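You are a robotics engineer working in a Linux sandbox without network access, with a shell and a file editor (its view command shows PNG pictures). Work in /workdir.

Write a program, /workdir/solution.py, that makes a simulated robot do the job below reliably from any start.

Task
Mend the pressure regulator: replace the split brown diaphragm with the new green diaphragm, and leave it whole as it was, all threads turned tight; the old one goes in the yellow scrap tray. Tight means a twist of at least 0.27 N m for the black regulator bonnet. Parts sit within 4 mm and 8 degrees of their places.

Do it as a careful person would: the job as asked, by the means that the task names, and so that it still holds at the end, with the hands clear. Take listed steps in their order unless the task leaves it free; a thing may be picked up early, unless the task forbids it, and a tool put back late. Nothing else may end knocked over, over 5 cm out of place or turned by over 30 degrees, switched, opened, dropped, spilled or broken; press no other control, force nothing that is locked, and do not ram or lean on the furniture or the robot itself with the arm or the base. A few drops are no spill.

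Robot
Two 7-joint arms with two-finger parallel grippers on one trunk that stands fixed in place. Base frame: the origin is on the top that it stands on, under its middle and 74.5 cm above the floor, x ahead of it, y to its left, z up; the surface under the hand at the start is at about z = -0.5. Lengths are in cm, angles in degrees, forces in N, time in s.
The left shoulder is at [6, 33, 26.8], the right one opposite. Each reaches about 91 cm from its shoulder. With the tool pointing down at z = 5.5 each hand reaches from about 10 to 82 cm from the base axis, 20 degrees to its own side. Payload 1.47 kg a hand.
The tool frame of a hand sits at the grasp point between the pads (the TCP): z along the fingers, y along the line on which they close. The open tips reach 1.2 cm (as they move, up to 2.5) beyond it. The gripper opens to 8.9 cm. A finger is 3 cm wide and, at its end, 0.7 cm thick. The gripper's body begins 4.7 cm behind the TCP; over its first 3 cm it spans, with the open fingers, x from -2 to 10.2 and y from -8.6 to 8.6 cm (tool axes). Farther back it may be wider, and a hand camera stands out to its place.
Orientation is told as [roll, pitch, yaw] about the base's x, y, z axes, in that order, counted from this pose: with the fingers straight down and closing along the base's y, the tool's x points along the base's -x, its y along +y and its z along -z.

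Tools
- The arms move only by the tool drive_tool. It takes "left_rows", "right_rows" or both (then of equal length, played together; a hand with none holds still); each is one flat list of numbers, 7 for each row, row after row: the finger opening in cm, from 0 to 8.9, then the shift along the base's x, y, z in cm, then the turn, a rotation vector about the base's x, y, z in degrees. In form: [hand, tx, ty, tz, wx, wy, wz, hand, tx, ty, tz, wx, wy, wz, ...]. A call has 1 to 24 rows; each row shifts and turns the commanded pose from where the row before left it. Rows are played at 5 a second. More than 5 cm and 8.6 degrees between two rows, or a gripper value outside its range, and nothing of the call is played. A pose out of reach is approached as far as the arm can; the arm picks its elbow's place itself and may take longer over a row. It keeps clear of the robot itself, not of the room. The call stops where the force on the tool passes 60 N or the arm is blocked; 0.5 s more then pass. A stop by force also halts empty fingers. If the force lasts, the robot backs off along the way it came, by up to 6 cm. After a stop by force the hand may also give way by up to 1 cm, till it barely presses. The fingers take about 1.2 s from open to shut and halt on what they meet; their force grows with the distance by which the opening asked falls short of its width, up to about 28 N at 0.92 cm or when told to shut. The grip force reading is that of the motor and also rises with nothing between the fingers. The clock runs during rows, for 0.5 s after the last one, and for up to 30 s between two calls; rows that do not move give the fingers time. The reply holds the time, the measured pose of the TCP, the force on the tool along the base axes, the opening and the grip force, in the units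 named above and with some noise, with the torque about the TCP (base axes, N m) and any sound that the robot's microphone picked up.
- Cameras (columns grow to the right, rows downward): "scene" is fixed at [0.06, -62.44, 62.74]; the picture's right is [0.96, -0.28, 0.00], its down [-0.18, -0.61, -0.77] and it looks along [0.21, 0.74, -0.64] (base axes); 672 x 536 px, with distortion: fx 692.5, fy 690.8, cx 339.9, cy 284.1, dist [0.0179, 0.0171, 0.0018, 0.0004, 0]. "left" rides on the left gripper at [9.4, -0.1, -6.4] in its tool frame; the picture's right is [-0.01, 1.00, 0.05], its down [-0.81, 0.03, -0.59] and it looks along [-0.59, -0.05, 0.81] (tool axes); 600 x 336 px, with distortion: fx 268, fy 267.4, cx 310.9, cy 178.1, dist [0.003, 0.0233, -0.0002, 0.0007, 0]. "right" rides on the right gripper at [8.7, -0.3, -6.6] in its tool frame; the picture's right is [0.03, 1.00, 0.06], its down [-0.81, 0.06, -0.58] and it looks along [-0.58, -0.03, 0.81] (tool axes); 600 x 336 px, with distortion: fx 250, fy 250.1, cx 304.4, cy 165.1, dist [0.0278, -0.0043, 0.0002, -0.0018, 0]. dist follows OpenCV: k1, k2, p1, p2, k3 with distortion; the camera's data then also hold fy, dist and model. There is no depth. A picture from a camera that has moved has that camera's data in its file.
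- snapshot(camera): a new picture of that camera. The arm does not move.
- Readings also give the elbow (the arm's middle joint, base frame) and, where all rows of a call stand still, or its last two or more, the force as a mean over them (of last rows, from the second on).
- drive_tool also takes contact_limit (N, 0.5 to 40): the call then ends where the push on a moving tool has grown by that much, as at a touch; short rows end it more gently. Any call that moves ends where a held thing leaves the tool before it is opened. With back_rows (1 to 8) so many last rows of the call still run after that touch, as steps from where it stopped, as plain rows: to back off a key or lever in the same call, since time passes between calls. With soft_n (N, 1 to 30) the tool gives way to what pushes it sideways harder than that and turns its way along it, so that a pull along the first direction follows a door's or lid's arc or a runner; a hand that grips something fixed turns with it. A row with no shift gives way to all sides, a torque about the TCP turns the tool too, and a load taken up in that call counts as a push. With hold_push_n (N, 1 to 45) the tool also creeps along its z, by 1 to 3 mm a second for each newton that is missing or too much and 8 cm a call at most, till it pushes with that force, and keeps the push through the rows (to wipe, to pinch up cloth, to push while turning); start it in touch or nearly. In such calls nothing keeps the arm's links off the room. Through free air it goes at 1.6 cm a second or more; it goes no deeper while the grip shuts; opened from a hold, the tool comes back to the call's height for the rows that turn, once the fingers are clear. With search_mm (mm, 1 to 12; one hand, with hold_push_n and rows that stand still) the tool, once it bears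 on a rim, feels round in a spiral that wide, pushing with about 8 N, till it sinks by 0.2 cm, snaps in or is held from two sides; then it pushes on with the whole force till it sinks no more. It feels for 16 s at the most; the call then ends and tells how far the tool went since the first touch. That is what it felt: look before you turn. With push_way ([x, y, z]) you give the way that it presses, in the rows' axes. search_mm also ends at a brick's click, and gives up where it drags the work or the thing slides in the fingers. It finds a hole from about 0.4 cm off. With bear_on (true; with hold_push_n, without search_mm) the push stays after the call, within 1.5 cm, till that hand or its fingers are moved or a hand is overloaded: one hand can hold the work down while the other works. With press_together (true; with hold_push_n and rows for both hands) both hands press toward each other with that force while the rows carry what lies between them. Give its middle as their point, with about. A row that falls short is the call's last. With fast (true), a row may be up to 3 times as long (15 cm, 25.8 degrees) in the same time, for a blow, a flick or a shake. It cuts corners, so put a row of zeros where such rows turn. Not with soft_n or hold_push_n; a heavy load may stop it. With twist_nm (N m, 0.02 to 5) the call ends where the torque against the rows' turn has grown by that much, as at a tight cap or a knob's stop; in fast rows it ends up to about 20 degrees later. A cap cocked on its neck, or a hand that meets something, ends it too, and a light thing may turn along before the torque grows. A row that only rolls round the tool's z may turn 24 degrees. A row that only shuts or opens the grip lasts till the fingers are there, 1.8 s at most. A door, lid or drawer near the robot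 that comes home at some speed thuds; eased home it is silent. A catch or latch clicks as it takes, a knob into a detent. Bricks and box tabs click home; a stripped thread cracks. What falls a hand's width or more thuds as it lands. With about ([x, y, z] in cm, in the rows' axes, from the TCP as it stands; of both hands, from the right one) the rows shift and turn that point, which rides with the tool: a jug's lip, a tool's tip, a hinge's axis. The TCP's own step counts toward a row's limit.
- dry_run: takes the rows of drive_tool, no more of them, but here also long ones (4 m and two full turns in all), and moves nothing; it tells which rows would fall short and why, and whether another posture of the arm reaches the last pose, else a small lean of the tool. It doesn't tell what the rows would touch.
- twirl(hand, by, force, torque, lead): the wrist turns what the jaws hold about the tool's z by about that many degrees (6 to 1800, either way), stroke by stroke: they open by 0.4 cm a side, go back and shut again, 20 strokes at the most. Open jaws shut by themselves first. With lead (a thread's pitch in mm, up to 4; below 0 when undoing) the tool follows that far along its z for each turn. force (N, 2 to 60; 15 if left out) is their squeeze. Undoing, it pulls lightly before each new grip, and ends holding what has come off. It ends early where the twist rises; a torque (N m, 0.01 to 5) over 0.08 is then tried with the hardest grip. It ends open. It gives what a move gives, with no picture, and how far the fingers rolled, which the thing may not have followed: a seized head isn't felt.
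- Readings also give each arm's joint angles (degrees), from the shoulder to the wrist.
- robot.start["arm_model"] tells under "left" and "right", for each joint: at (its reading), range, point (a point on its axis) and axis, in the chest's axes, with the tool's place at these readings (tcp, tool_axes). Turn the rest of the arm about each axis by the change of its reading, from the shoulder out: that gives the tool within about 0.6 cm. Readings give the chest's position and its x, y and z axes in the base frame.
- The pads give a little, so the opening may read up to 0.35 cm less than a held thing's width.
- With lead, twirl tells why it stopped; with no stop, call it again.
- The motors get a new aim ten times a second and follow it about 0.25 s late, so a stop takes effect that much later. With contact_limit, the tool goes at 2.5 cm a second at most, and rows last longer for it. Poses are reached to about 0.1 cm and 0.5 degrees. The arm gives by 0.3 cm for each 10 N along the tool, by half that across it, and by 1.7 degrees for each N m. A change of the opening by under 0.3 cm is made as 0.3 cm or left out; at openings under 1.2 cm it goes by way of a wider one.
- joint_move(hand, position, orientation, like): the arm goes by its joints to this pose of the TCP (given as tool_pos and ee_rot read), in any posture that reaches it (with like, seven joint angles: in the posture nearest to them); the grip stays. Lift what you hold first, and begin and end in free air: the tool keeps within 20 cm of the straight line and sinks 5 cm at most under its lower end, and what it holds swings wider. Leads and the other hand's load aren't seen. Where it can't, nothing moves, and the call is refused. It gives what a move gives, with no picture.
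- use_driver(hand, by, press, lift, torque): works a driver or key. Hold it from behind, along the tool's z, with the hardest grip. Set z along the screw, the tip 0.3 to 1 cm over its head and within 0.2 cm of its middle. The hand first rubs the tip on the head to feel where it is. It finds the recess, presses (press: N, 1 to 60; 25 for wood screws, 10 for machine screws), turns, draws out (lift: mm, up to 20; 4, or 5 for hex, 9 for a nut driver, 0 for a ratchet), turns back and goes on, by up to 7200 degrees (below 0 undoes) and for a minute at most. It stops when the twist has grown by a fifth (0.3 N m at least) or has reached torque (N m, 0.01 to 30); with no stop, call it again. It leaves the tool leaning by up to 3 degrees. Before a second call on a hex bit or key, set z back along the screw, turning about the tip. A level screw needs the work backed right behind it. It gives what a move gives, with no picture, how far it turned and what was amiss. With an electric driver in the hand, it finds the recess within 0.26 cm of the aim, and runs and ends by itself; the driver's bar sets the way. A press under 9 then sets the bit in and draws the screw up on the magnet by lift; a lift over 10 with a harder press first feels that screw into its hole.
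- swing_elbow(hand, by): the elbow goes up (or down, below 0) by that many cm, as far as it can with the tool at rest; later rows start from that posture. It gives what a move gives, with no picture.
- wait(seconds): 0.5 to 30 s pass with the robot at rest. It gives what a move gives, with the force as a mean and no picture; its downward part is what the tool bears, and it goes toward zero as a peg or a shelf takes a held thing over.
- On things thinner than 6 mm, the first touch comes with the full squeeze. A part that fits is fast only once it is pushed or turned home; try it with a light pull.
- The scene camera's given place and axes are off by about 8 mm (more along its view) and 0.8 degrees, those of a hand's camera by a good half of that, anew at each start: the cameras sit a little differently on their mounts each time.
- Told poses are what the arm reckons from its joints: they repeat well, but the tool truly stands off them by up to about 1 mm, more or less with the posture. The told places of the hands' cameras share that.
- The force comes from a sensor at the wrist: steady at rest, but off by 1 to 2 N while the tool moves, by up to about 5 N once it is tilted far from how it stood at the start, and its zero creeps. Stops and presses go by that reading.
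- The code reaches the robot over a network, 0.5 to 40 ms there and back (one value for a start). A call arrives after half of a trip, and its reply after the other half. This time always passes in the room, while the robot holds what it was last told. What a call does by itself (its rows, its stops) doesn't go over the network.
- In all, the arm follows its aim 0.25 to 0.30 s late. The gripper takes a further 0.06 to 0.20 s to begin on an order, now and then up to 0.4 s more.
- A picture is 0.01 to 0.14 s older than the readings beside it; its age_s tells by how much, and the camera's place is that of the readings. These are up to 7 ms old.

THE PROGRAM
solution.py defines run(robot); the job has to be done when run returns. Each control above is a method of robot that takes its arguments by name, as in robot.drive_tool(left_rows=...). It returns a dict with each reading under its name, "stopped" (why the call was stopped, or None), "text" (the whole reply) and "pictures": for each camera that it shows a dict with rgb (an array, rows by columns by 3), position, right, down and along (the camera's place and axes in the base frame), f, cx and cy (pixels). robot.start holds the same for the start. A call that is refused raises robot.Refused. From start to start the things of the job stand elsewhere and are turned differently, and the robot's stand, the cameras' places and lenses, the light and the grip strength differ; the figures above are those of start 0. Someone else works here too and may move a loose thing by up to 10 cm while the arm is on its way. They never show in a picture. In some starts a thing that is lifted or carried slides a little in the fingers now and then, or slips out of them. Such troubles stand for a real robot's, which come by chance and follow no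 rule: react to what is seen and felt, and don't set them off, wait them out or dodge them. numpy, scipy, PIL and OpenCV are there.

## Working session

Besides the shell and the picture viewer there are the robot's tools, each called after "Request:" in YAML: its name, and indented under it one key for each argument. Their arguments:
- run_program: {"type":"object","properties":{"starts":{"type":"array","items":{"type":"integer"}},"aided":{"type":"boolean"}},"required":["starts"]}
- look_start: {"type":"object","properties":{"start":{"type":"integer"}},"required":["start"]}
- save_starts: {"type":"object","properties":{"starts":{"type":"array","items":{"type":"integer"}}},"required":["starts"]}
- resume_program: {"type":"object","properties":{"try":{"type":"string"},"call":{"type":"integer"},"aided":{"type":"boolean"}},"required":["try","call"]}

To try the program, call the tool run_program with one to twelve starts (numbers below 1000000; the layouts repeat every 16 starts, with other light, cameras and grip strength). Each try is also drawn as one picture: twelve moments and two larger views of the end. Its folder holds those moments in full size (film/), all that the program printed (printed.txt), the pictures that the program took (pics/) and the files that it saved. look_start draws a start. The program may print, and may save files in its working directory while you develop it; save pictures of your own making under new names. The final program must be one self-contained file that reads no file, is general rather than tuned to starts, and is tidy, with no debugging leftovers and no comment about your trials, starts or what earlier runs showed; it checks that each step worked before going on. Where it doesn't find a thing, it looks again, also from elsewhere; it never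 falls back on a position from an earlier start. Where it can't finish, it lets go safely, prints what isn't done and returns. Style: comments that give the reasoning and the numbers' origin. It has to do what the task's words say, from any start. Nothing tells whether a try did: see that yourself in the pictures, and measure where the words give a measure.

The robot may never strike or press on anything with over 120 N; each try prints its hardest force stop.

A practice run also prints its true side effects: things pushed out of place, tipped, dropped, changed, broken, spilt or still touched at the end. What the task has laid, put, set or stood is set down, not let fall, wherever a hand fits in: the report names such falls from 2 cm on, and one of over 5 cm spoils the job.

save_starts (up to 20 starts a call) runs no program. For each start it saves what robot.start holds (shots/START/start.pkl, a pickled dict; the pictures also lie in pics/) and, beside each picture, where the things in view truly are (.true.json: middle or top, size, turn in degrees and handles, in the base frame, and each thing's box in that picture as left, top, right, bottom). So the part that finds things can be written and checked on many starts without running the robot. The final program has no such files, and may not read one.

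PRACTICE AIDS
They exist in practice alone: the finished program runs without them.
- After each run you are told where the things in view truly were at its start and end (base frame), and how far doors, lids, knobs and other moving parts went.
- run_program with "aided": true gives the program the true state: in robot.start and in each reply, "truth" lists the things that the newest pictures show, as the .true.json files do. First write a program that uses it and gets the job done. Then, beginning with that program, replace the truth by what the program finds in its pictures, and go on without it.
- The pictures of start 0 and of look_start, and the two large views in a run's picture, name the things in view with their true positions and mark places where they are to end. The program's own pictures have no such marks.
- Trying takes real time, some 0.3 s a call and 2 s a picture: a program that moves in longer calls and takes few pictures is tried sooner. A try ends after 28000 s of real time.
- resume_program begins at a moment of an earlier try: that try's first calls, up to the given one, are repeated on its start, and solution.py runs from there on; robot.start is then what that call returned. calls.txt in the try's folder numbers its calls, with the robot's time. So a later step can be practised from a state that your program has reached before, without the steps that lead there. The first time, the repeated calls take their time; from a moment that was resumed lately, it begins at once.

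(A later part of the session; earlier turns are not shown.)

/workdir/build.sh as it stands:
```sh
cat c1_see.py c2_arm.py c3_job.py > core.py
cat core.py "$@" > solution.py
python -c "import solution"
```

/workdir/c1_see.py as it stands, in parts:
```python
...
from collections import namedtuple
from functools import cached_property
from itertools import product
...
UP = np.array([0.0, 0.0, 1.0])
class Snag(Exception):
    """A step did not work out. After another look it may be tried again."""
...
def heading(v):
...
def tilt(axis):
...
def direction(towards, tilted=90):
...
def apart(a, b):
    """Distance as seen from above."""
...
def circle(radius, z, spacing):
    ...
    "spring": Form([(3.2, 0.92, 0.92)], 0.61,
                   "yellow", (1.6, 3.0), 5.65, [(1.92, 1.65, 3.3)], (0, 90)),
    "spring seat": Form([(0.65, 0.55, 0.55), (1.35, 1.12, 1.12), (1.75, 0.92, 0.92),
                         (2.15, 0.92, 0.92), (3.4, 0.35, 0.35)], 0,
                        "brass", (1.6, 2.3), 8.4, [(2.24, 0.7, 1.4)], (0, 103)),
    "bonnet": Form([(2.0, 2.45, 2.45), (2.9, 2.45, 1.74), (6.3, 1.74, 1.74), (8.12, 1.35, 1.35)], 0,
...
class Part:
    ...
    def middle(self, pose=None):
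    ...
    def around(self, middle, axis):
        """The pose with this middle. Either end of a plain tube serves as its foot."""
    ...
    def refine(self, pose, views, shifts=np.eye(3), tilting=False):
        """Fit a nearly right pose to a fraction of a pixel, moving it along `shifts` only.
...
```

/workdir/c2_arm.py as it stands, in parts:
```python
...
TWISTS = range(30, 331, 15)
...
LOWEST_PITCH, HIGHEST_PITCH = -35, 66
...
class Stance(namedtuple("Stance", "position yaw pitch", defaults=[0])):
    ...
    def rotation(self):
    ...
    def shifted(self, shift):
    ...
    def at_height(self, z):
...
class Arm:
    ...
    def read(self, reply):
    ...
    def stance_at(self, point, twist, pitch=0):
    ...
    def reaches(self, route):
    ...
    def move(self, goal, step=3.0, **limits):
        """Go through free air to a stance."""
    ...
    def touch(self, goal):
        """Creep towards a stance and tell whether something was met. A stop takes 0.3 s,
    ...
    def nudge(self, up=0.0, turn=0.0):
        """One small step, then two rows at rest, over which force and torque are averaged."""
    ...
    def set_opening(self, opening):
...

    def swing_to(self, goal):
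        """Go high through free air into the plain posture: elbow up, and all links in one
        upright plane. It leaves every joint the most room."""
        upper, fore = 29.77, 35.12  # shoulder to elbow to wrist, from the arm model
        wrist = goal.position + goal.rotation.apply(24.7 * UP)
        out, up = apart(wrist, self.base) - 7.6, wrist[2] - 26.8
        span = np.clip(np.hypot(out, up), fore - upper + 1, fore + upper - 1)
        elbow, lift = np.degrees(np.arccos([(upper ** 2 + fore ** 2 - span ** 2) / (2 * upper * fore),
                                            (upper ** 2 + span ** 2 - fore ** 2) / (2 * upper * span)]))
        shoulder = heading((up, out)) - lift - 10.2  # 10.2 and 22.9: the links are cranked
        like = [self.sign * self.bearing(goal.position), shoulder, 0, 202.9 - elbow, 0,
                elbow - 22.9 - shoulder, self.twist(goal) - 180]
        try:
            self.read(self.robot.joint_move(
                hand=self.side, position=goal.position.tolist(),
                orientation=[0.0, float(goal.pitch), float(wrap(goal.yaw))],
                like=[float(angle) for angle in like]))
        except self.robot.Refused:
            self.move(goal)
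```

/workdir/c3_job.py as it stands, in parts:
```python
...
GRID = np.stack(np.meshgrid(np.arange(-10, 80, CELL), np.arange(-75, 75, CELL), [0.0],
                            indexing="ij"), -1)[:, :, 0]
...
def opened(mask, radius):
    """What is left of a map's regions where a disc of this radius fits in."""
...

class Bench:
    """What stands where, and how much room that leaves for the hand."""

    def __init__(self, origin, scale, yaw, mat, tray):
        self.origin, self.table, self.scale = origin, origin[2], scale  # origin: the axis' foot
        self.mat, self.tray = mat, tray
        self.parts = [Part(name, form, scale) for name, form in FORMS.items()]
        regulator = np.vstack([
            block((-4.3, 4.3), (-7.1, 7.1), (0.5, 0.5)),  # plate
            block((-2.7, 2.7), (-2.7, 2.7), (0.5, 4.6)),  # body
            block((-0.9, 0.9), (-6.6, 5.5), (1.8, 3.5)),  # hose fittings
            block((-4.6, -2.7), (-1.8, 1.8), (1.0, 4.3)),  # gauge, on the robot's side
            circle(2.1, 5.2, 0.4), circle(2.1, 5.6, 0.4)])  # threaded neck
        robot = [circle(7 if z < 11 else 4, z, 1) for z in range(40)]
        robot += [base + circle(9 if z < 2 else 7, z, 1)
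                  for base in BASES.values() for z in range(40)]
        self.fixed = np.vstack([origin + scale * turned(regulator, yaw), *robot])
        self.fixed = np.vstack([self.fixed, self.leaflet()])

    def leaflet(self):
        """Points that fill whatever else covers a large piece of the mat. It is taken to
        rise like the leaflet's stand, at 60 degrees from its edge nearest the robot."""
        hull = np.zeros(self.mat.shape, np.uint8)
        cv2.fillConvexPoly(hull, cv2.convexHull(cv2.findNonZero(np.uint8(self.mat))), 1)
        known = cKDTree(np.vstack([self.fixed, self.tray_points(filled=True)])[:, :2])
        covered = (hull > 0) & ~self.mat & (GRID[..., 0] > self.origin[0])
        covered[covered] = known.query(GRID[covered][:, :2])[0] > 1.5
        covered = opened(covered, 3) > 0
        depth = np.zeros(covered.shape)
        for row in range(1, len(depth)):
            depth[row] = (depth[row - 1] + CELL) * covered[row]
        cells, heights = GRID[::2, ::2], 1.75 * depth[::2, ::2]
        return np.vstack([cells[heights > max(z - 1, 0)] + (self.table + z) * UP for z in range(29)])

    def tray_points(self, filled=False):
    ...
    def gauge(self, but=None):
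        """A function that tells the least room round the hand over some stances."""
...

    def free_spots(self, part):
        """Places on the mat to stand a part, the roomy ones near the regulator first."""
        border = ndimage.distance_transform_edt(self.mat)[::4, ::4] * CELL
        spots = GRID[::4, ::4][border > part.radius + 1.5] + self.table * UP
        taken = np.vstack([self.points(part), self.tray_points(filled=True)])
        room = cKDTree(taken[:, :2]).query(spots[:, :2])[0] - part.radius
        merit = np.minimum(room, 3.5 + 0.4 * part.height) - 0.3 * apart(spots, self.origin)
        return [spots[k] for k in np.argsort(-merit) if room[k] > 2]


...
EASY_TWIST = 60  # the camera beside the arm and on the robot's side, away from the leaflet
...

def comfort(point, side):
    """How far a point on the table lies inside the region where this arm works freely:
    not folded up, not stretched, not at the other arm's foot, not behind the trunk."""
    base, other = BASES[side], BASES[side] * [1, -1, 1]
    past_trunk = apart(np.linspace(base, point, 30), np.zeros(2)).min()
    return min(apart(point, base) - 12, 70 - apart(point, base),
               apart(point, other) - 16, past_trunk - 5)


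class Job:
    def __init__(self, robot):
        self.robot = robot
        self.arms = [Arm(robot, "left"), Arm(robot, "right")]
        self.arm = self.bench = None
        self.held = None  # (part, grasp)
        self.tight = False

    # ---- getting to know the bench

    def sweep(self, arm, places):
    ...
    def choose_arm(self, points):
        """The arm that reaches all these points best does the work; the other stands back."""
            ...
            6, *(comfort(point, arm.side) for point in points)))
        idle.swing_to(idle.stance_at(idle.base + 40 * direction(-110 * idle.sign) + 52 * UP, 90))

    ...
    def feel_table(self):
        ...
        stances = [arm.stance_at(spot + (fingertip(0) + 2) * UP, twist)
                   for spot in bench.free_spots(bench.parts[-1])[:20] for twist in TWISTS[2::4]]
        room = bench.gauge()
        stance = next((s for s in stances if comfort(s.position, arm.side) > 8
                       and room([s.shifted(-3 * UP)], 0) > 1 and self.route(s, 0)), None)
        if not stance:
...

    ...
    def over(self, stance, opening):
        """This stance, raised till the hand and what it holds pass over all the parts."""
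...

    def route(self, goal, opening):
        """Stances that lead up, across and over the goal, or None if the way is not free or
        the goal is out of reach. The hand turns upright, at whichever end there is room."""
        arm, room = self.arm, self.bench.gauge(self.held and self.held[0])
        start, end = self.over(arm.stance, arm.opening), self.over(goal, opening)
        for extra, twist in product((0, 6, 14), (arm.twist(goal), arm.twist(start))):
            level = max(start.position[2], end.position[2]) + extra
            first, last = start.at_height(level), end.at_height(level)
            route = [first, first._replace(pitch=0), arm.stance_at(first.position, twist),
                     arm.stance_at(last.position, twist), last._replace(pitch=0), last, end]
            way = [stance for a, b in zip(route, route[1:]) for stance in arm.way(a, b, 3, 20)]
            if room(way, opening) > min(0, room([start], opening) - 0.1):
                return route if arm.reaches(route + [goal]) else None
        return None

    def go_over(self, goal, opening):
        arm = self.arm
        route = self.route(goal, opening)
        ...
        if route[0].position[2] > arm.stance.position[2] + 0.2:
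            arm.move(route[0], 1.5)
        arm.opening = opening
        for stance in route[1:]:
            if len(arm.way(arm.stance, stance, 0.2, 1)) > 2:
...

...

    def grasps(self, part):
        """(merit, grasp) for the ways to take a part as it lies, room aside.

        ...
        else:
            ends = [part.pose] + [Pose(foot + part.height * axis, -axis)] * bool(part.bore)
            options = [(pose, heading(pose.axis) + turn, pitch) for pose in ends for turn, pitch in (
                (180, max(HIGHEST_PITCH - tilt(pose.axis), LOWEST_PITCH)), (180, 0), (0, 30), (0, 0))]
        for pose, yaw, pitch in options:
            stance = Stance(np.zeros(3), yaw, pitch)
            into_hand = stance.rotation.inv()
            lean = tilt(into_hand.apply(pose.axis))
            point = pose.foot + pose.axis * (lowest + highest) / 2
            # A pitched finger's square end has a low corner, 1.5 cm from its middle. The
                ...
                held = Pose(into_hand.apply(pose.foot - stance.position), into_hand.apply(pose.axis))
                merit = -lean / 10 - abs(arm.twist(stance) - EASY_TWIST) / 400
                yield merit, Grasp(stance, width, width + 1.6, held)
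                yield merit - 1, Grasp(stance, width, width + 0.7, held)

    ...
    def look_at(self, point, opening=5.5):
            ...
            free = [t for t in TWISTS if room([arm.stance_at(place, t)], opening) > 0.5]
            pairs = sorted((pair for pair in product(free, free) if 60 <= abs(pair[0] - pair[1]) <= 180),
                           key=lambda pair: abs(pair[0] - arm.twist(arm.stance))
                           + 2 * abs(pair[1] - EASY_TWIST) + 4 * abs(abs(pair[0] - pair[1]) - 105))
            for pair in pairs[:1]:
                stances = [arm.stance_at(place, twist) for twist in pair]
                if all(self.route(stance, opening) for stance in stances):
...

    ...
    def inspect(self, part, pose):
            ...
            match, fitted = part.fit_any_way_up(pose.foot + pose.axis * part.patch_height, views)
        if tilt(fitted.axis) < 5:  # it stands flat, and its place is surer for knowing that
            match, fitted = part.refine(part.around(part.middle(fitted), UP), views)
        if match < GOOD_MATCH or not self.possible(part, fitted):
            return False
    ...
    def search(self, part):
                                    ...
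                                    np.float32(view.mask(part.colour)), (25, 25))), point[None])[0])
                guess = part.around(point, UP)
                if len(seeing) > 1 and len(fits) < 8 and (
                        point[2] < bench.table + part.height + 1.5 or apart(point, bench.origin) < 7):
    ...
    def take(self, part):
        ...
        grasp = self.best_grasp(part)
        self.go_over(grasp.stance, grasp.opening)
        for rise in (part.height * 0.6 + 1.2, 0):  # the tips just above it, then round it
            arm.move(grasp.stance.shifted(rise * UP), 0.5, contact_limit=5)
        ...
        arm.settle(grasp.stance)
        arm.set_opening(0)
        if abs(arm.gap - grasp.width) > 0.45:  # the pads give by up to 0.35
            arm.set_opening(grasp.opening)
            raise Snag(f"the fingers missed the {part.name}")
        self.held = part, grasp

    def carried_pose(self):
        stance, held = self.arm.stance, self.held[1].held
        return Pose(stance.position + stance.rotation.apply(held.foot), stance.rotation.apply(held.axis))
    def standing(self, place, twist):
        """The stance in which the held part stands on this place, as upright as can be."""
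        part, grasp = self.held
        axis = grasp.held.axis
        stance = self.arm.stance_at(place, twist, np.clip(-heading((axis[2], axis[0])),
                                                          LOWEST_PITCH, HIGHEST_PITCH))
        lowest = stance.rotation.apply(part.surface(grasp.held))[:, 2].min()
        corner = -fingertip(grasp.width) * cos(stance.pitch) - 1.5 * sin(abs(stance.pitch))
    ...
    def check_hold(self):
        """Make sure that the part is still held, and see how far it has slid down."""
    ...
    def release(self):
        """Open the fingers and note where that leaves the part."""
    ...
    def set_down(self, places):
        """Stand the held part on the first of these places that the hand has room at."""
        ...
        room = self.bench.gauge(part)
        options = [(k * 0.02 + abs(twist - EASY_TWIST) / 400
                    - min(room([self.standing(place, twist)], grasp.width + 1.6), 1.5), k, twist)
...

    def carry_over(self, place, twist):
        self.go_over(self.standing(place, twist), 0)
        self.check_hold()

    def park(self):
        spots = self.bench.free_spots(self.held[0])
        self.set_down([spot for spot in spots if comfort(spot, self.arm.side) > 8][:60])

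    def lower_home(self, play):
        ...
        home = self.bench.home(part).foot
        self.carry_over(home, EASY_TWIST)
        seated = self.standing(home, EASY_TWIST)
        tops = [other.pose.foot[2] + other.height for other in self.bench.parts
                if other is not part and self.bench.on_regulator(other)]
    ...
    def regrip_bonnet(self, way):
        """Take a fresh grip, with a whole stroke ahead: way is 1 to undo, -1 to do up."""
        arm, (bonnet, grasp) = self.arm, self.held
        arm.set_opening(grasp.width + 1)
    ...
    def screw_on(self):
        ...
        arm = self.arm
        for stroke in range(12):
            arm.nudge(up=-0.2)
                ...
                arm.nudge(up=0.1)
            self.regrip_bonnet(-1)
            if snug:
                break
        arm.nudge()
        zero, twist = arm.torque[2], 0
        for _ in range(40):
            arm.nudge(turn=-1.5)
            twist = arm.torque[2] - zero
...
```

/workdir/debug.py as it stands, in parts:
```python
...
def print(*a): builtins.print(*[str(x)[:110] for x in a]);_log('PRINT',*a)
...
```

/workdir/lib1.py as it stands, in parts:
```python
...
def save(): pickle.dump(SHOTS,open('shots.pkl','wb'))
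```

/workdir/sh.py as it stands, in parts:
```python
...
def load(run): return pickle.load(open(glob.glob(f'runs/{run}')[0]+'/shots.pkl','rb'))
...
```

```bash
cd /workdir && grep -e nudge -e screw runs/016_start0/log.txt | cut -c1-150 | tail -45; cat dv.py
```

```text
  92.3 #71  unscrew
  99.5 #76   nudge => St([29.26  6.22 10.59] y120 p0) [ 1.   1.7 -5.2] 0.00
 103.3 #78   nudge => St([29.24  6.22 10.72] y-0 p0) [ 1.6  1.9 -7.8] 0.04
 104.5 #79   nudge => St([29.24  6.22 10.72] y-0 p0) [-0.5 -1.  -0.5] 0.02
 111.4 #84   nudge => St([29.27  6.22 10.69] y120 p0) [ 0.9  1.9 -5. ] 0.00
 115.2 #86   nudge => St([29.27  6.21 10.8 ] y-1 p0) [ 1.3  1.9 -8.7] 0.04
 116.4 #87   nudge => St([29.27  6.21 10.8 ] y-1 p0) [-0.7 -0.8 -0.7] 0.03
 125.8 #95   nudge => St([29.28  6.19 10.72] y120 p0) [ 2.2  2.4 -3.6] -0.02
 129.6 #97   nudge => St([29.21  6.21 10.84] y-1 p0) [ 2.2  2.9 -3.6] -0.02
 130.7 #98   nudge => St([29.21  6.22 10.84] y-1 p0) [0.7 0.7 0.4] -0.03
 137.9 #103   nudge => St([29.24  6.23 10.82] y120 p0) [ 0.9  1.9 -5.2] 0.00
 141.7 #105   nudge => St([29.26  6.21 10.94] y-1 p0) [ 3.5  0.7 -8.1] 0.02
 142.9 #106   nudge => St([29.26  6.22 10.94] y-1 p0) [ 1.4 -2.4 -1.9] 0.03
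 152.6 #114   nudge => St([29.29  6.18 10.89] y119 p0) [ 0.9  1.9 -5.2] 0.00
 156.4 #116   nudge => St([29.24  6.19 11.24] y-1 p0) [-0.2 -0.1 -1.2] 0.00
 540.1 #480  screw_on
 541.3 #481   nudge => St([29.29  6.22 11.03] y-0 p-0) [-0.4 -0.8  2.5] 0.01
 546.7 #483   nudge => St([29.26  6.24 10.92] y119 p-0) [-2.6  0.4  0.7] 0.04
 556.5 #491   nudge => St([29.19  6.2  11.02] y-0 p-1) [-0.8 -2.8  4.5] -0.02
 561.5 #493   nudge => St([29.27  6.17 10.91] y119 p-0) [ 1.1 -3.9  1. ] 0.05
 568.4 #498   nudge => St([29.23  6.22 10.91] y-1 p0) [-1.  -2.4  5. ] 0.00
 574.0 #500   nudge => St([29.26  6.19 10.8 ] y119 p0) [ 0.6 -0.4  0. ] -0.03
 583.4 #508   nudge => St([29.31  6.2  10.77] y-0 p-0) [-1.2 -2.6  5.1] 0.00
 597.9 #517   nudge => St([29.3   6.19 10.67] y-1 p0) [ 2.4 -1.7  0.1] -0.11
 599.0 #518   nudge => St([29.3   6.19 10.67] y-2 p0) [ 3.3 -1.4 -0.1] 0.24
 600.2 #519   nudge => St([29.3   6.19 10.67] y-3 p0) [ 3.3 -1.8  0.2] 0.26
 601.4 #520   nudge => St([29.3   6.19 10.67] y-4 p0) [ 3.4 -1.9  0. ] 0.28
 602.6 #521   nudge => St([29.29  6.19 10.67] y-6 p-0) [ 3.4 -1.8  0.1] 0.30
 603.8 #522   nudge => St([29.29  6.19 10.67] y-7 p-0) [ 3.7 -2.   0.1] 0.31
 605.0 #523   nudge => St([29.29  6.19 10.67] y-9 p-0) [ 3.7 -1.8  0. ] 0.32
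 606.2 #524   nudge => St([29.29  6.19 10.67] y-10 p-0) [ 3.9 -1.9 -0.1] 0.32
 607.4 #525   nudge => St([29.29  6.19 10.67] y-12 p-0) [ 3.8 -1.9 -0.3] 0.31
 608.6 #526   nudge => St([29.29  6.19 10.67] y-13 p-0) [ 3.4 -2.1  0.3] 0.34
import pickle,glob,sys,numpy as np
from PIL import Image,ImageDraw
from sh import load,sheet
from core import *
def view(x): return View(x['pic'],x['err'],x['white'])
def img(v,sc=1,label='',over=(),gain=1.2,crop=None):
    i=Image.fromarray(np.clip(v.rgb*gain,0,255).astype(np.uint8));i=i.resize((int(i.width*sc),int(i.height*sc)),Image.BICUBIC);D=ImageDraw.Draw(i)
    for P in over:
        for x,y in (v.pixels(P)+.5)*sc: D.rectangle((x-.5,y-.5,x,y),fill=(0,255,255))
    if crop is not None:
        u,w=v.pixels(crop[0])*sc;r=crop[1]*sc;i=i.crop((int(u-r),int(w-r),int(u-r)+int(2*r),int(w-r)+int(2*r)))
    i=i.rotate(180);ImageDraw.Draw(i).text((2,2),label,fill=(255,255,0));return i
if __name__=='__main__':
    S=load(sys.argv[1]);sheet([img(view(S[int(n)]),float(sys.argv[3]),n+' '+S[int(n)]['tag']) for n in sys.argv[4:]],int(sys.argv[2]))
```

```bash
cd /workdir && sed -n 655,662p runs/016_start8/calls.txt | cut -c1-150; cat > solution.py <<'EOF'
import numpy as np
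def run(robot):
    s=robot.start
    print(s['left_tool_pos'],s['left_joint angles'],s['left_elbow'],s['time'])
    for by in (30,30,-3,30):
        try:
            r=robot.swing_elbow(hand='left',by=by)
            print(r['left_tool_pos'],r['left_ee_rot'],r['left_joint angles'],r['left_elbow'],r['time'],r['stopped']);print(r['text'][:200])
        except robot.Refused as e: print('ref',e)
    for k in range(3):
        r=robot.drive_tool(left_rows=[5,0,0,0,0,0,0]*10)
        print(r['left_joint angles'],r['left_elbow'])
    for k in range(3):
        r=robot.drive_tool(left_rows=[5,0,0,1,0,0,0]*5+[5,0,0,-1,0,0,0]*5)
        print(r['left_joint angles'],r['left_elbow'])
EOF
```

```text
655 723.9 s drive_tool
656 723.9 s snapshot
657 724.0 s dry_run
658 727.6 s drive_tool
659 727.6 s snapshot
660 728.5 s drive_tool
661 728.6 s dry_run
662 728.6 s dry_run
```

Request:
resume_program:
  try: "016_start8"
  call: 332

```text
start 8: the program ran to its end; ended at 413 s after 10 calls; force stops 0; side effects: none; picture: runs/017_start8/film.png
truly, at the start (base frame, cm): new green diaphragm middle [1.0, 14.0, 0.7], turned 177.0 degrees; black regulator bonnet middle [26.5, 6.5, 9.0], turned -95.0 degrees; red adjusting cap middle [26.5, 6.5, 12.9], turned -95.0 degrees; yellow scrap tray top [26.3, -10.6, 0.3], turned 24.0 degrees; regulator leaflet middle [51.1, 2.4, 13.0], turned -97.0 degrees; yellow scrap tray middle [26.3, -10.6, 0.9], turned 24.0 degrees
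truly, at the end (base frame, cm): new green diaphragm middle [26.5, 6.5, 6.5], turned -131.0 degrees; white slip ring middle [25.9, 21.1, 0.4], turned -76.0 degrees; yellow range spring middle [38.0, 15.0, 1.7], turned -73.0 degrees; brass spring seat middle [36.0, 2.9, 1.8], turned -89.0 degrees; thrust bearing middle [36.0, 2.9, 1.8], turned -89.0 degrees; black regulator bonnet middle [12.0, 11.1, 3.9], turned 122.0 degrees; red adjusting cap middle [12.0, 11.1, 7.8], turned 122.0 degrees; split brown diaphragm middle [26.3, -10.6, 1.1], turned -146.0 degrees; yellow scrap tray top [26.3, -10.6, 0.3], turned 24.0 degrees; red air hose middle [22.8, 45.9, 0.3]; red hose plug middle [33.9, 46.6, 0.6], turned -88.0 degrees; regulator leaflet middle [51.1, 2.4, 13.0], turned -97.0 degrees; yellow scrap tray middle [26.3, -10.6, 0.9], turned 24.0 degrees; red hose plug middle [28.2, 54.2, 0.6], turned -54.0 degrees; yellow hose plug middle [32.1, 60.7, 0.6], turned -95.0 degrees
[25.93, 21.0, 12.78] [91.1, -77.7, -58.6, 165.0, -56.7, 85.6, -73.2] [10.99, 60.91, 35.69] 392.6
[25.93, 20.96, 12.81] [0.0, 0.0, 28.6] [40.2, -44.3, -10.4, 170.1, -8.9, 54.0, -113.4] [-6.2, 44.6, 51.4] 394.3 None
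time: 394.3
left_tool_pos: [25.93, 20.96, 12.81]
left_ee_rot: [0.0, 0.0, 28.6]
left_wrist_force: [0.1, 0.3, -0.2]
left_wrist_torque: [-0.02, 0.01, 0.0]
left_finger_gap: 5.52
left_gripper_force: 0.0
le
[25.92, 20.96, 12.82] [-0.1, 0.0, 28.7] [40.3, -44.4, -10.5, 170.1, -9.0, 54.1, -113.3] [-6.21, 44.59, 51.3] 395.1 None
time: 395.1
left_tool_pos: [25.92, 20.96, 12.82]
left_ee_rot: [-0.1, 0.0, 28.7]
left_wrist_force: [0.1, 0.1, 0.0]
left_wrist_torque: [0.0, 0.01, 0.0]
left_finger_gap: 5.52
left_gripper_force: 0.1
left
[25.92, 20.95, 12.81] [-0.1, 0.1, 28.7] [63.3, -51.2, -35.6, 168.7, -31.3, 60.5, -95.6] [-0.3, 52.39, 48.48] 396.4 None
time: 396.4
left_tool_pos: [25.92, 20.95, 12.81]
left_ee_rot: [-0.1, 0.1, 28.7]
left_wrist_force: [-0.1, 0.3, -0.4]
left_wrist_torque: [-0.02, -0.02, 0.0]
left_finger_gap: 5.52
left_gripper_force: 0.1
[25.91, 20.96, 12.81] [0.0, 0.0, 28.7] [45.6, -45.1, -16.4, 169.9, -14.2, 54.9, -109.2] [-5.01, 46.29, 51.0] 397.5 None
time: 397.5
left_tool_pos: [25.91, 20.96, 12.81]
left_ee_rot: [0.0, 0.0, 28.7]
left_wrist_force: [0.4, 0.3, -0.3]
left_wrist_torque: [-0.03, 0.05, 0.0]
left_finger_gap: 5.52
left_gripper_force: 0.1
le
[45.7, -45.2, -16.5, 169.9, -14.3, 54.9, -109.2] [-5.0, 46.39, 51.0]
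[45.7, -45.2, -16.5, 169.9, -14.3, 54.9, -109.2] [-5.0, 46.39, 51.0]
[45.7, -45.2, -16.5, 169.9, -14.3, 54.9, -109.2] [-5.0, 46.39, 51.0]
[45.7, -45.1, -16.5, 169.9, -14.2, 54.9, -109.2] [-5.0, 46.39, 51.0]
[45.7, -45.0, -16.5, 169.9, -14.2, 54.8, -109.2] [-4.91, 46.29, 51.12]
[45.6, -45.0, -16.6, 169.9, -14.3, 54.8, -109.3] [-4.91, 46.29, 51.12]
```

```bash
cd /workdir && python - <<'EOF'
import json,glob,collections
N=collections.defaultdict(list)
for f in glob.glob('shots/*/pics/*.true.json')+glob.glob('shots/*/*.true.json'):
    d=json.load(open(f))
    L=d if isinstance(d,list) else d.get('things',d)
    for t in L:
        if 'foot_top_z' in t: N[t['name']].append(t['foot_top_z'][1]-t['foot_top_z'][0])
for k,v in N.items(): print(k,len(v),round(min(v),1),round(max(v),1))
EOF
grep -l "left the tool" runs/*/printed.txt runs/*/log.txt runs/*/calls.txt 2>/dev/null; ls runs/013_start8
```

```text
new green diaphragm 123 1.5 1.7
black regulator bonnet 132 7.4 8.2
red adjusting cap 132 1.9 2.1
regulator leaflet 132 25.1 28.3
red hose plug 96 1.4 1.5
yellow scrap tray 120 2.0 2.4
yellow hose plug 9 1.5 1.5
hose chart 3 24.8 24.8
runs/011_start3/printed.txt
runs/016_start8/printed.txt
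runs/013_start10/log.txt
runs/013_start6/log.txt
runs/016_start8/log.txt
calls.txt
film
film.png
log.txt
pics
printed.txt
shots.pkl
solution.py
```

```bash
cd /workdir && grep -A12 "left the tool" runs/013_start10/log.txt runs/013_start6/log.txt runs/011_start3/printed.txt | cut -c1-220; python - <<'EOF'
from PIL import Image
import glob
ims=[Image.open(glob.glob(f'shots/{k}/pics/*scene.png')[0]).convert('RGB').resize((448,357)) for k in range(16)]
W=Image.new('RGB',(448*4,357*4))
for i,m in enumerate(ims): W.paste(m,(448*(i%4),357*(i//4)))
W.save('pics/m1.png')
EOF
```

```text
runs/013_start10/log.txt:  > 230.7 stopped in row 8 (right hand): the held thing left the tool; the commanded pose is now the measured one
runs/013_start10/log.txt-LOST spring t 230.7 p [29.65 17.17 14.71] yaw -20.1 F [0.6 0.1 0.3] T [-0.01  0.07 -0.02] gap 0.0 J [ 65  20  -1 104   0  55 -95]
runs/013_start10/log.txt-{'name': 'yellow range spring', 'centre': [24.7, 23.2, 1.6], 'size': [1.9, 1.9, 3.3], 'yaw': -120.0, 'tilt': 180, 'foot_top_z': [0.0, 3.3]}
--
runs/013_start6/log.txt:  > 249.6 stopped in row 1 (right hand): the held thing left the tool; the commanded pose is now the measured one
runs/013_start6/log.txt-LOST seat t 249.6 p [30.94 -4.14 12.89] yaw -34.9 F [ 0.   0.  -0.2] T [0.01 0.01 0.  ] gap 0.0 J [  28   -9   21  144    5   45 -100]
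runs/013_start6/log.txt-{'name': 'brass spring seat', 'centre': [29.9, -2.5, 1.0], 'size': [2.3, 2.3, 3.5], 'yaw': -120.0, 'tilt': 0, 'foot_top_z': [-0.8, 2.7]}
--
runs/011_start3/printed.txt:  > 239.9 stopped in row 3 (right hand): the held thing left the tool; the commanded pose is now the measured one
runs/011_start3/printed.txt-LOST seat t 239.9 p [ 35.95 -27.17  12.91] yaw -49.3 F [0.1 0.  0.2] T [-0.01  0.02 -0.01] gap 0.0 J [ 86 -71 -68 152 -62  83 -70]
runs/011_start3/printed.txt-  MOVED 239.9 seat [33.9, -28.5, 0.2] -> [33.8, -28.5, 0.2] 105 tool [ 35.95 -27.17  12.91]
runs/011_start3/printed.txt-  MOVED 239.9 bearing [33.8, -28.5, 0.2] -> [33.8, -28.6, 0.2] 105 tool [ 35.95 -27.17  12.91]
runs/011_start3/printed.txt-  MOVED 241.4 seat [33.8, -28.5, 0.2] -> [33.9, -28.5, 0.2] 101 tool [ 35.92 -27.2   24.97]
runs/011_start3/printed.txt-  MOVED 241.4 bearing [33.8, -28.6, 0.2] -> [33.9, -28.6, 0.2] 101 tool [ 35.92 -27.2   24.97]
runs/011_start3/printed.txt-{'name': 'brass spring seat', 'centre': [33.9, -28.5, 0.2], 'size': [2.3, 2.3, 3.5], 'yaw': -17.0, 'tilt': 101, 'foot_top_z': [-1.7, 2.0]}
```

View /workdir/pics/m1.png

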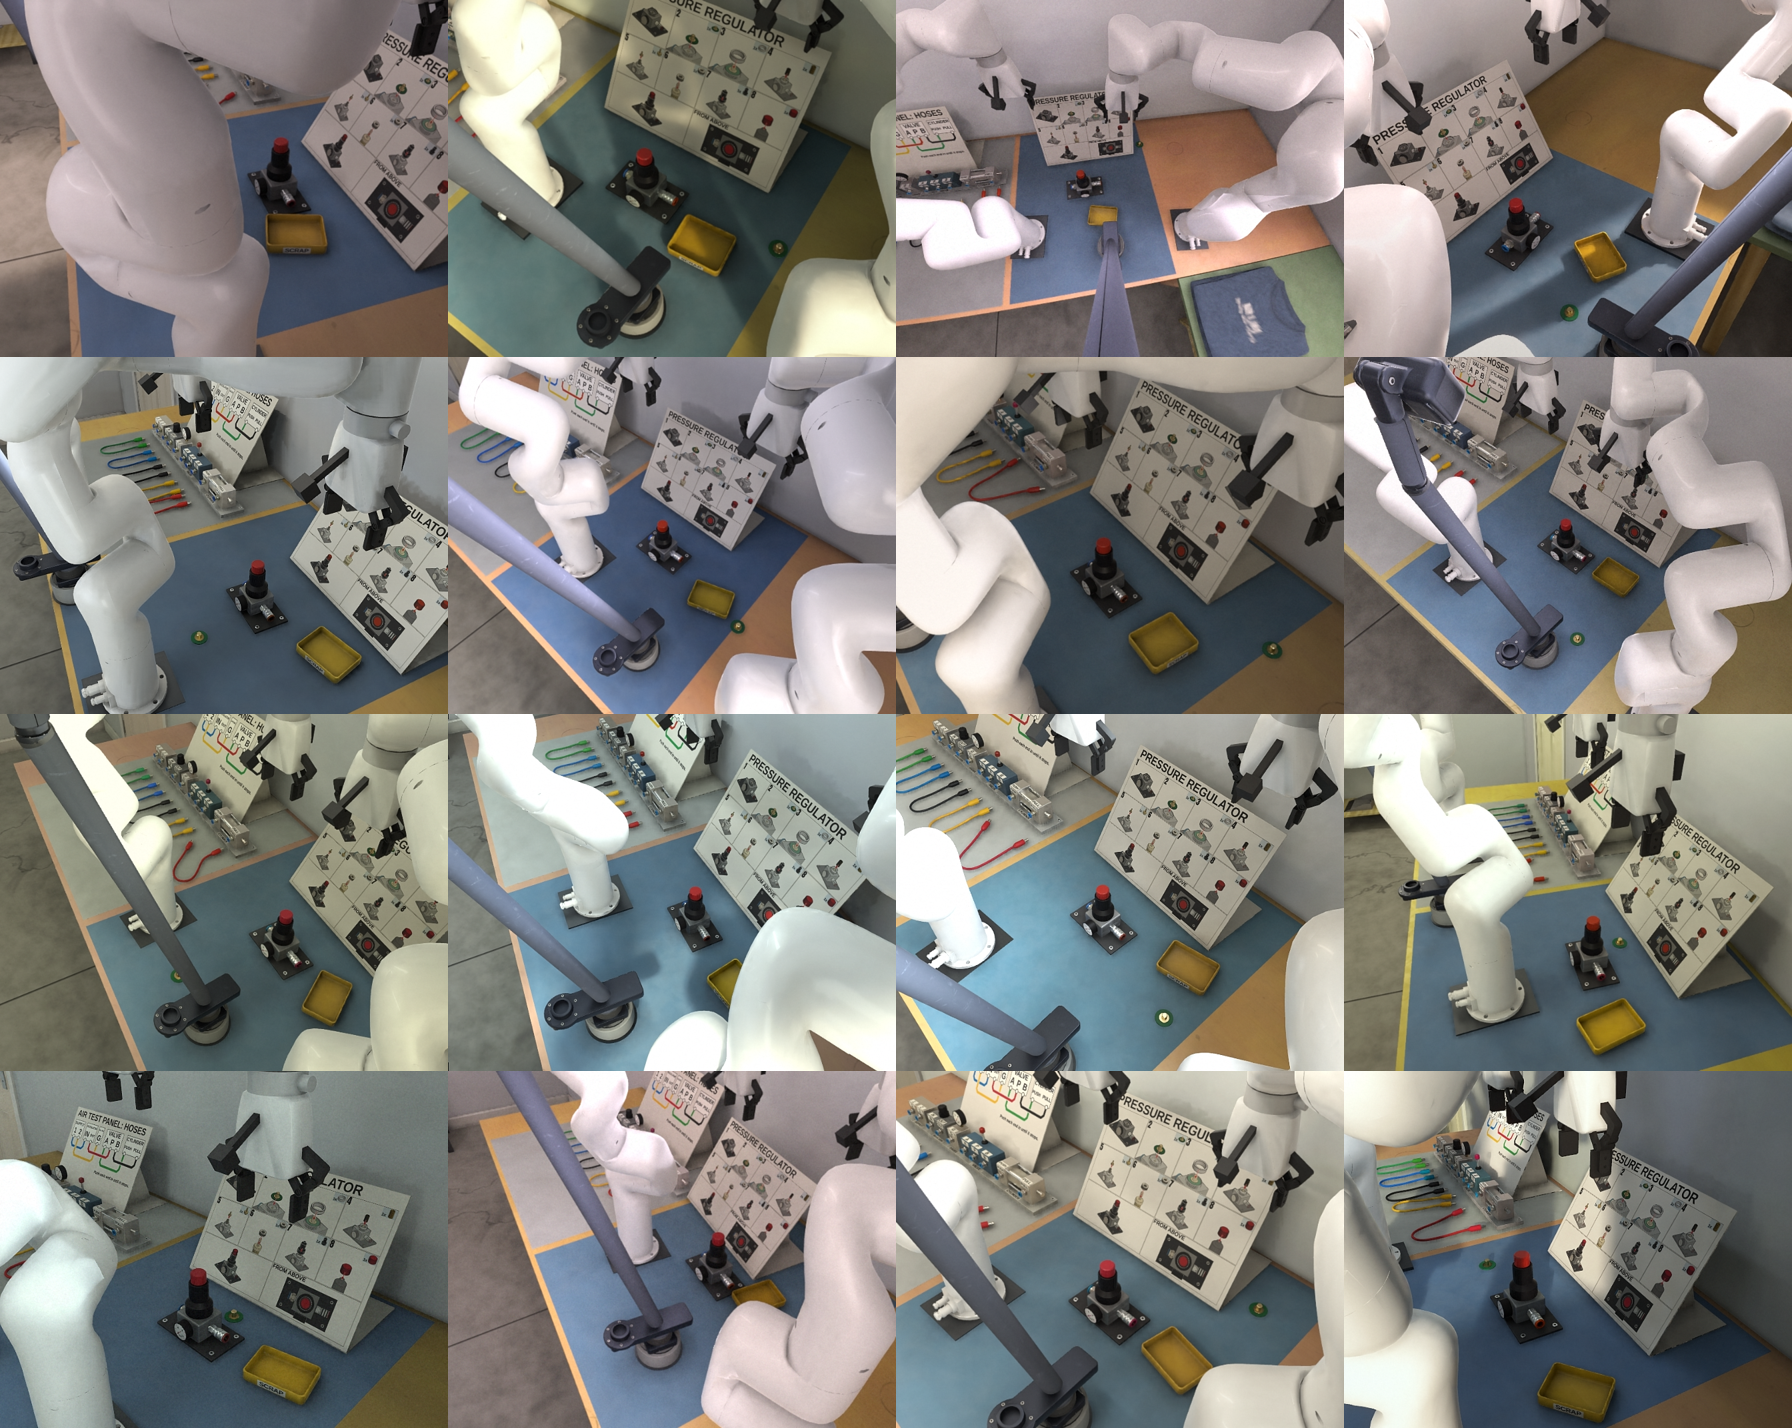

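```bash
cd /workdir && cat > ed.py <<'EOF'
def ed(f,*pairs):
    s=open(f).read()
    for a,b in zip(pairs[::2],pairs[1::2]):
        assert s.count(a)==1,(s.count(a),a)
        s=s.replace(a,b)
    open(f,'w').write(s)
def between(f,start,end,new):
    s=open(f).read();assert s.count(start)==1,(s.count(start),start)
    i=s.index(start);j=s.index(end,i+len(start))
    open(f,'w').write(s[:i]+new+s[j:])
EOF
python - <<'EOF'
from ed import *
ed('c2_arm.py','''    def swing_to(self, goal):''','''    def raise_elbow(self):
        """Over many moves the elbow sags sideways, which shows in the third joint."""
        if abs(self.joints[2]) > 30:
            with suppress(self.robot.Refused):
                self.read(self.robot.swing_elbow(hand=self.side, by=30))

    def swing_to(self, goal):''')
ed('c1_see.py','from functools import','from contextlib import suppress\nfrom functools import')
f='c3_job.py'
ed(f,'circle(7 if z < 11 else 4, z, 1)','circle(7 if z < 11 else 3, z, 1)',
'''        covered = opened(covered, 3) > 0
''','''        covered &= ndimage.binary_dilation(opened(covered, 3), iterations=4)  # with its corners
''',
'''        cells, heights = GRID[::2, ::2], 1.75 * depth[::2, ::2]
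        return np.vstack([cells[heights > max(z - 1, 0)] + (self.table + z) * UP for z in range(29)])
''','''        heights = ndimage.maximum_filter((0.7 + 1.75 * depth) * covered, 3)
        inside = ndimage.minimum_filter(heights, 3)
        return np.vstack([GRID[(heights > z) & (inside < z + 0.5)] + (self.table + z) * UP
                          for z in np.arange(0, 29, 0.5)])
''',
'Points that fill whatever else','Points on whatever else',
'idle.base + 40 * direction(-110 * idle.sign) + 52 * UP','idle.base + 30 * direction(-125 * idle.sign) + 60 * UP',
)
between(f,'    def route(self, goal, opening):','    def go_over','''    def route(self, goal, opening):
        """Stances that lead up, across and over the goal, or None if the way is not free or
        the goal is out of reach. The hand turns while upright, and where there is room for
        the camera to swing: at either end of the way or else over the regulator."""
        arm, room = self.arm, self.bench.gauge(self.held and self.held[0])
        start, end = self.over(arm.stance, arm.opening), self.over(goal, opening)
        for extra, pivot in product((0, 6, 14), (start.position, end.position, self.bench.origin)):
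            level = max(start.position[2], end.position[2]) + extra
            first, last, pivot = start.at_height(level), end.at_height(level), at_height(pivot, level)
            route = [first, first._replace(pitch=0), arm.stance_at(pivot, arm.twist(start)),
                     arm.stance_at(pivot, arm.twist(goal)), last._replace(pitch=0), last, end]
            way = [stance for a, b in zip(route, route[1:]) for stance in arm.way(a, b, 3, 20)]
            if room(way, opening) > min(0, room([start], opening) - 0.1):
                return route if arm.reaches(route + [goal]) else None
        return None

''')
ed(f,'''            arm.move(route[0], 1.5)
''','''            arm.move(route[0], 1.5)
        arm.raise_elbow()
''',
'''            pairs = sorted((pair for pair in product(free, free) if 60 <= abs(pair[0] - pair[1]) <= 180),
                           key=lambda pair: abs(pair[0] - arm.twist(arm.stance))
                           + 2 * abs(pair[1] - EASY_TWIST) + 4 * abs(abs(pair[0] - pair[1]) - 105))
            for pair in pairs[:1]:
''','''            pairs = [(a, b) for (i, a), (j, b) in product(enumerate(free), repeat=2)
                     if abs(a - b) >= 60 and a - b == (i - j) * TWISTS.step]
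            pairs.sort(key=lambda pair: abs(pair[0] - arm.twist(arm.stance))
                       + 2 * abs(pair[1] - EASY_TWIST) + 4 * abs(abs(pair[0] - pair[1]) - 105))
            for pair in pairs[:40:10]:
''',
'''        merit = np.minimum(room, 3.5 + 0.4 * part.height) - 0.3 * apart(spots, self.origin)
        return [spots[k] for k in np.argsort(-merit) if room[k] > 2]
''','''        tall = cKDTree(taken[taken[:, 2] > self.table + 16, :2]).query(spots[:, :2])[0]
        ease = np.array([comfort(spot, side) for spot in spots])
        merit = (np.minimum(room, 3.5 + 0.4 * part.height) + 0.6 * np.minimum(tall, 18)
                 + 0.5 * np.minimum(ease, 14) - 0.3 * apart(spots, self.origin))
        return [spots[k] for k in np.argsort(-merit) if room[k] > 2 and ease[k] > 6]
''',
'''    def free_spots(self, part):
        """Places on the mat to stand a part, the roomy ones near the regulator first."""''',
'''    def free_spots(self, part, side):
        """Places on the mat to stand a part. The best come first: with room for the fingers,
        the camera's swing clear of all tall things, in easy reach and near the regulator."""''',
'bench.free_spots(bench.parts[-1])[:20] for twist in TWISTS[2::4]]','bench.free_spots(bench.parts[-1], arm.side)[:20]\n                   for twist in TWISTS[2::4]]',
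'''if comfort(s.position, arm.side) > 8
                       and room([s''','if room([s',
'''        spots = self.bench.free_spots(self.held[0])
        self.set_down([spot for spot in spots if comfort(spot, self.arm.side) > 8][:60])
''','''        self.set_down(self.bench.free_spots(self.held[0], self.arm.side)[:60])
''',
'''way is 1 to undo, -1 to do up."""''','''way is 1 to undo, -1 to do up.
        Returns the twist that the sensor shows while the fingers are open."""''',
'''        arm.set_opening(0)
        if abs(arm.gap - grasp.width) > 0.45:
            raise Snag(f"the fingers missed the {bonnet.name}")
''','''        zero = arm.torque[2]
        arm.set_opening(0)
        if abs(arm.gap - grasp.width) > 0.45:
            raise Snag(f"the fingers missed the {bonnet.name}")
        return zero
''',
'''            self.regrip_bonnet(-1)
''','''            zero = self.regrip_bonnet(-1)
''',
'''        arm.nudge()
        zero, twist = arm.torque[2], 0
        for _ in range(40):
            arm.nudge(turn=-1.5)''','''        for _ in range(60):
            arm.nudge(turn=-1)''',
'for stroke in range(12):','for _ in range(12):',
'''                guess = part.around(point, UP)
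''','')
s=open(f).read()
i=s.index('def comfort(');j=s.index('class Job:')
c=s[i:j];s=s[:i]+s[j:]
s=s.replace('class Bench:',c+'class Bench:')
open(f,'w').write(s)
EOF
sh build.sh debug.py
```

```text
(no output)
```

```bash
cd /workdir && grep -h -c . runs/013_start*/log.txt | tr '\n' ' '; grep "MOVED" runs/01[134]_start*/log.txt runs/00*/printed.txt runs/01[0-2]*/printed.txt | cut -c1-170 | head -40
```

```text
68 45 61 53 25 52 58 56 54 65 49 67 runs/013_start1/log.txt:  MOVED 163.3 ring [21.4, 22.2, 7.7] -> [25.3, 23.1, 0.0] 10 tool [21.43 22.22  9.97]
runs/013_start1/log.txt:  MOVED 231.1 ring [20.9, 14.4, 5.7] -> [20.9, 14.4, 5.5] 1 tool [20.83 14.39  7.7 ]
runs/013_start12/log.txt:  MOVED 243.0 spring [35.8, -23.5, 8.1] -> [35.8, -23.5, 7.1] 0 tool [ 35.85 -23.56  10.64]
runs/013_start4/log.txt:  MOVED 94.4 bonnet [37.5, -22.9, 8.9] -> [37.5, -22.9, 9.2] 0 tool [ 37.48 -22.91  11.82]
runs/013_start4/log.txt:  MOVED 94.4 cap [37.5, -22.9, 12.5] -> [37.5, -22.9, 12.8] 0 tool [ 37.48 -22.91  11.82]
runs/013_start4/log.txt:  MOVED 300.2 bonnet [37.5, -23.0, 9.1] -> [37.5, -22.9, 8.8] 0 tool [ 37.63 -22.91  11.79]
runs/013_start4/log.txt:  MOVED 300.2 cap [37.5, -23.1, 12.7] -> [37.5, -22.9, 12.4] 0 tool [ 37.63 -22.91  11.79]
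runs/013_start5/log.txt:  MOVED 222.9 spring [26.1, 17.9, 8.8] -> [26.0, 17.9, 7.7] 0 tool [26.01 17.92 11.32]
runs/013_start7/log.txt:  MOVED 152.3 ring [23.2, 25.3, 7.6] -> [23.3, 25.4, 0.4] 0 tool [23.18 25.37  9.99]
runs/013_start9/log.txt:  MOVED 157.7 ring [18.7, 19.9, 8.1] -> [19.6, 17.7, 0.1] 180 tool [18.73 19.92 10.41]
runs/013_start9/log.txt:  MOVED 211.3 ring [19.6, 17.7, 0.1] -> [20.2, 16.7, 0.1] 179 tool [19.72 17.54  2.4 ]
runs/011_start0/printed.txt:  MOVED 231.7 spring [29.2, 6.2, 7.8] -> [29.2, 6.2, 6.8] 0 tool [29.16  6.24 10.21]
runs/011_start2/printed.txt:  MOVED 163.0 leaflet [50.9, 9.4, 13.0] -> [51.3, 9.5, 13.0] 0 tool [ 49.74 -16.73   2.67]
runs/011_start3/printed.txt:  MOVED 239.9 seat [33.9, -28.5, 0.2] -> [33.8, -28.5, 0.2] 105 tool [ 35.95 -27.17  12.91]
runs/011_start3/printed.txt:  MOVED 239.9 bearing [33.8, -28.5, 0.2] -> [33.8, -28.6, 0.2] 105 tool [ 35.95 -27.17  12.91]
runs/011_start3/printed.txt:  MOVED 241.4 seat [33.8, -28.5, 0.2] -> [33.9, -28.5, 0.2] 101 tool [ 35.92 -27.2   24.97]
runs/011_start3/printed.txt:  MOVED 241.4 bearing [33.8, -28.6, 0.2] -> [33.9, -28.6, 0.2] 101 tool [ 35.92 -27.2   24.97]
```

```bash
cd /workdir && python - <<'EOF'
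from ed import *
f='c3_job.py'
ed('c1_see.py','[(1.92, 1.65, 3.3)], (0, 90)','[(1.92, 1.65, 3.3), (1.92, 1.4, 2.6)], (0, 90)','(0, 103)','(0, 49, 103)')
ed(f,'''            options = [(pose, heading(pose.axis) + turn, pitch) for pose in ends for turn, pitch in (
                (180, max(HIGHEST_PITCH - tilt(pose.axis), LOWEST_PITCH)), (180, 0), (0, 30), (0, 0))]
''','''            options = [(pose, heading(pose.axis) + turn, pitch) for pose in ends for turn, pitch in (
                (180, max(HIGHEST_PITCH - tilt(pose.axis), LOWEST_PITCH)),
                *product((180, 0), (-25, -12, 0, 15, 30, 45)))]
''',
'''            lean = tilt(into_hand.apply(pose.axis))
''','',
'''                merit = -lean / 10 - abs(arm.twist(stance) - EASY_TWIST) / 400
''','''                stood = stance._replace(pitch=standing_pitch(held)).rotation.apply(held.axis)
                merit = (-tilt(held.axis) / 10 if not fallen else -min(tilt(stood), 40) / 15)
                merit -= abs(arm.twist(stance) - EASY_TWIST) / 400 + self.bad_luck(stance)
''',
'''        axis = grasp.held.axis
        stance = self.arm.stance_at(place, twist, np.clip(-heading((axis[2], axis[0])),
                                                          LOWEST_PITCH, HIGHEST_PITCH))
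''','''        stance = self.arm.stance_at(place, twist, standing_pitch(grasp.held))
''',
'''class Job:
''','''def standing_pitch(held):
    """The hand's pitch that brings a part held like this nearest to upright."""
    return np.clip(-heading((held.axis[2], held.axis[0])), LOWEST_PITCH, HIGHEST_PITCH)


class Job:
''',
'''        self.tight = False

    # ---- getting to know''','''        self.tight = False
        self.failed = []  # stances in which taking or setting down did not work

    # ---- getting to know''',
'''    def grasps(self, part):''','''    def bad_luck(self, stance):
        """A penalty for earlier failures at this place, more so with the hand turned alike."""
        return sum(1 + 1.5 * ((other.rotation * stance.rotation.inv()).magnitude() < 0.15)
                   for other in self.failed if apart(other.position, stance.position) < 4)

    def grasps(self, part):''',
'''        self.go_over(grasp.stance, grasp.opening)
''','''        self.failed.append(grasp.stance)  # until it has worked
        self.go_over(grasp.stance, grasp.opening)
''',
'''        self.held = part, grasp

''','''        self.held = part, grasp
        self.failed.pop()

''',
'''        if tilt(fitted.axis) < 5:  # it stands flat, and its place is surer for knowing that
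            match, fitted = part.refine(part.around(part.middle(fitted), UP), views)
''','''        for rest in part.rests:  # if it lies flat, its place is the surer for knowing that
            if abs(tilt(fitted.axis) - rest) < (9 if rest % 180 else 5):
                axis = direction(heading(fitted.axis), rest)
                match, fitted = part.refine(part.around(part.middle(fitted), axis), views)
''')
between(f,'        options = [(k * 0.02','    def carry_over','''        options = []
        for (rank, place), twist in product(enumerate(places), TWISTS[::2]):
            stance = self.standing(place, twist)
            spare = room([stance], grasp.width + 1.6)
            cost = rank / 50 + abs(twist - EASY_TWIST) / 400 + self.bad_luck(stance)
            options.append((cost - min(spare, 1.5) - 20 * min(spare, 0), rank, twist))
        for _, rank, twist in sorted(options)[:60]:
            if self.route(self.standing(places[rank], twist), grasp.width):
                break
        else:
            raise Snag(f"there is no room to set the {part.name} down")
        stance = self.carry_over(places[rank], twist)
        self.failed.append(stance)  # until it has worked
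        arm.move(stance.shifted(1.5 * UP), 0.5, contact_limit=5)
        if not arm.touch(stance.shifted(-1.5 * UP)) or arm.gap < grasp.width - 0.45:
            raise Snag(f"the {part.name} did not come down as expected")
        self.failed.pop()
        self.release()

''')
ed(f,'''    def carry_over(self, place, twist):
        self.go_over(self.standing(place, twist), 0)
        self.check_hold()
''','''    def carry_over(self, place, twist):
        """Carry the held part to over a place; returns the stance that will stand it there."""
        self.go_over(self.standing(place, twist), 0)
        self.check_hold()
        return self.standing(place, twist)
''','''        self.carry_over(home, EASY_TWIST)
        seated = self.standing(home, EASY_TWIST)
''','''        seated = self.carry_over(home, EASY_TWIST)
''')
EOF
sh build.sh debug.py
```

```text
(no output)
```

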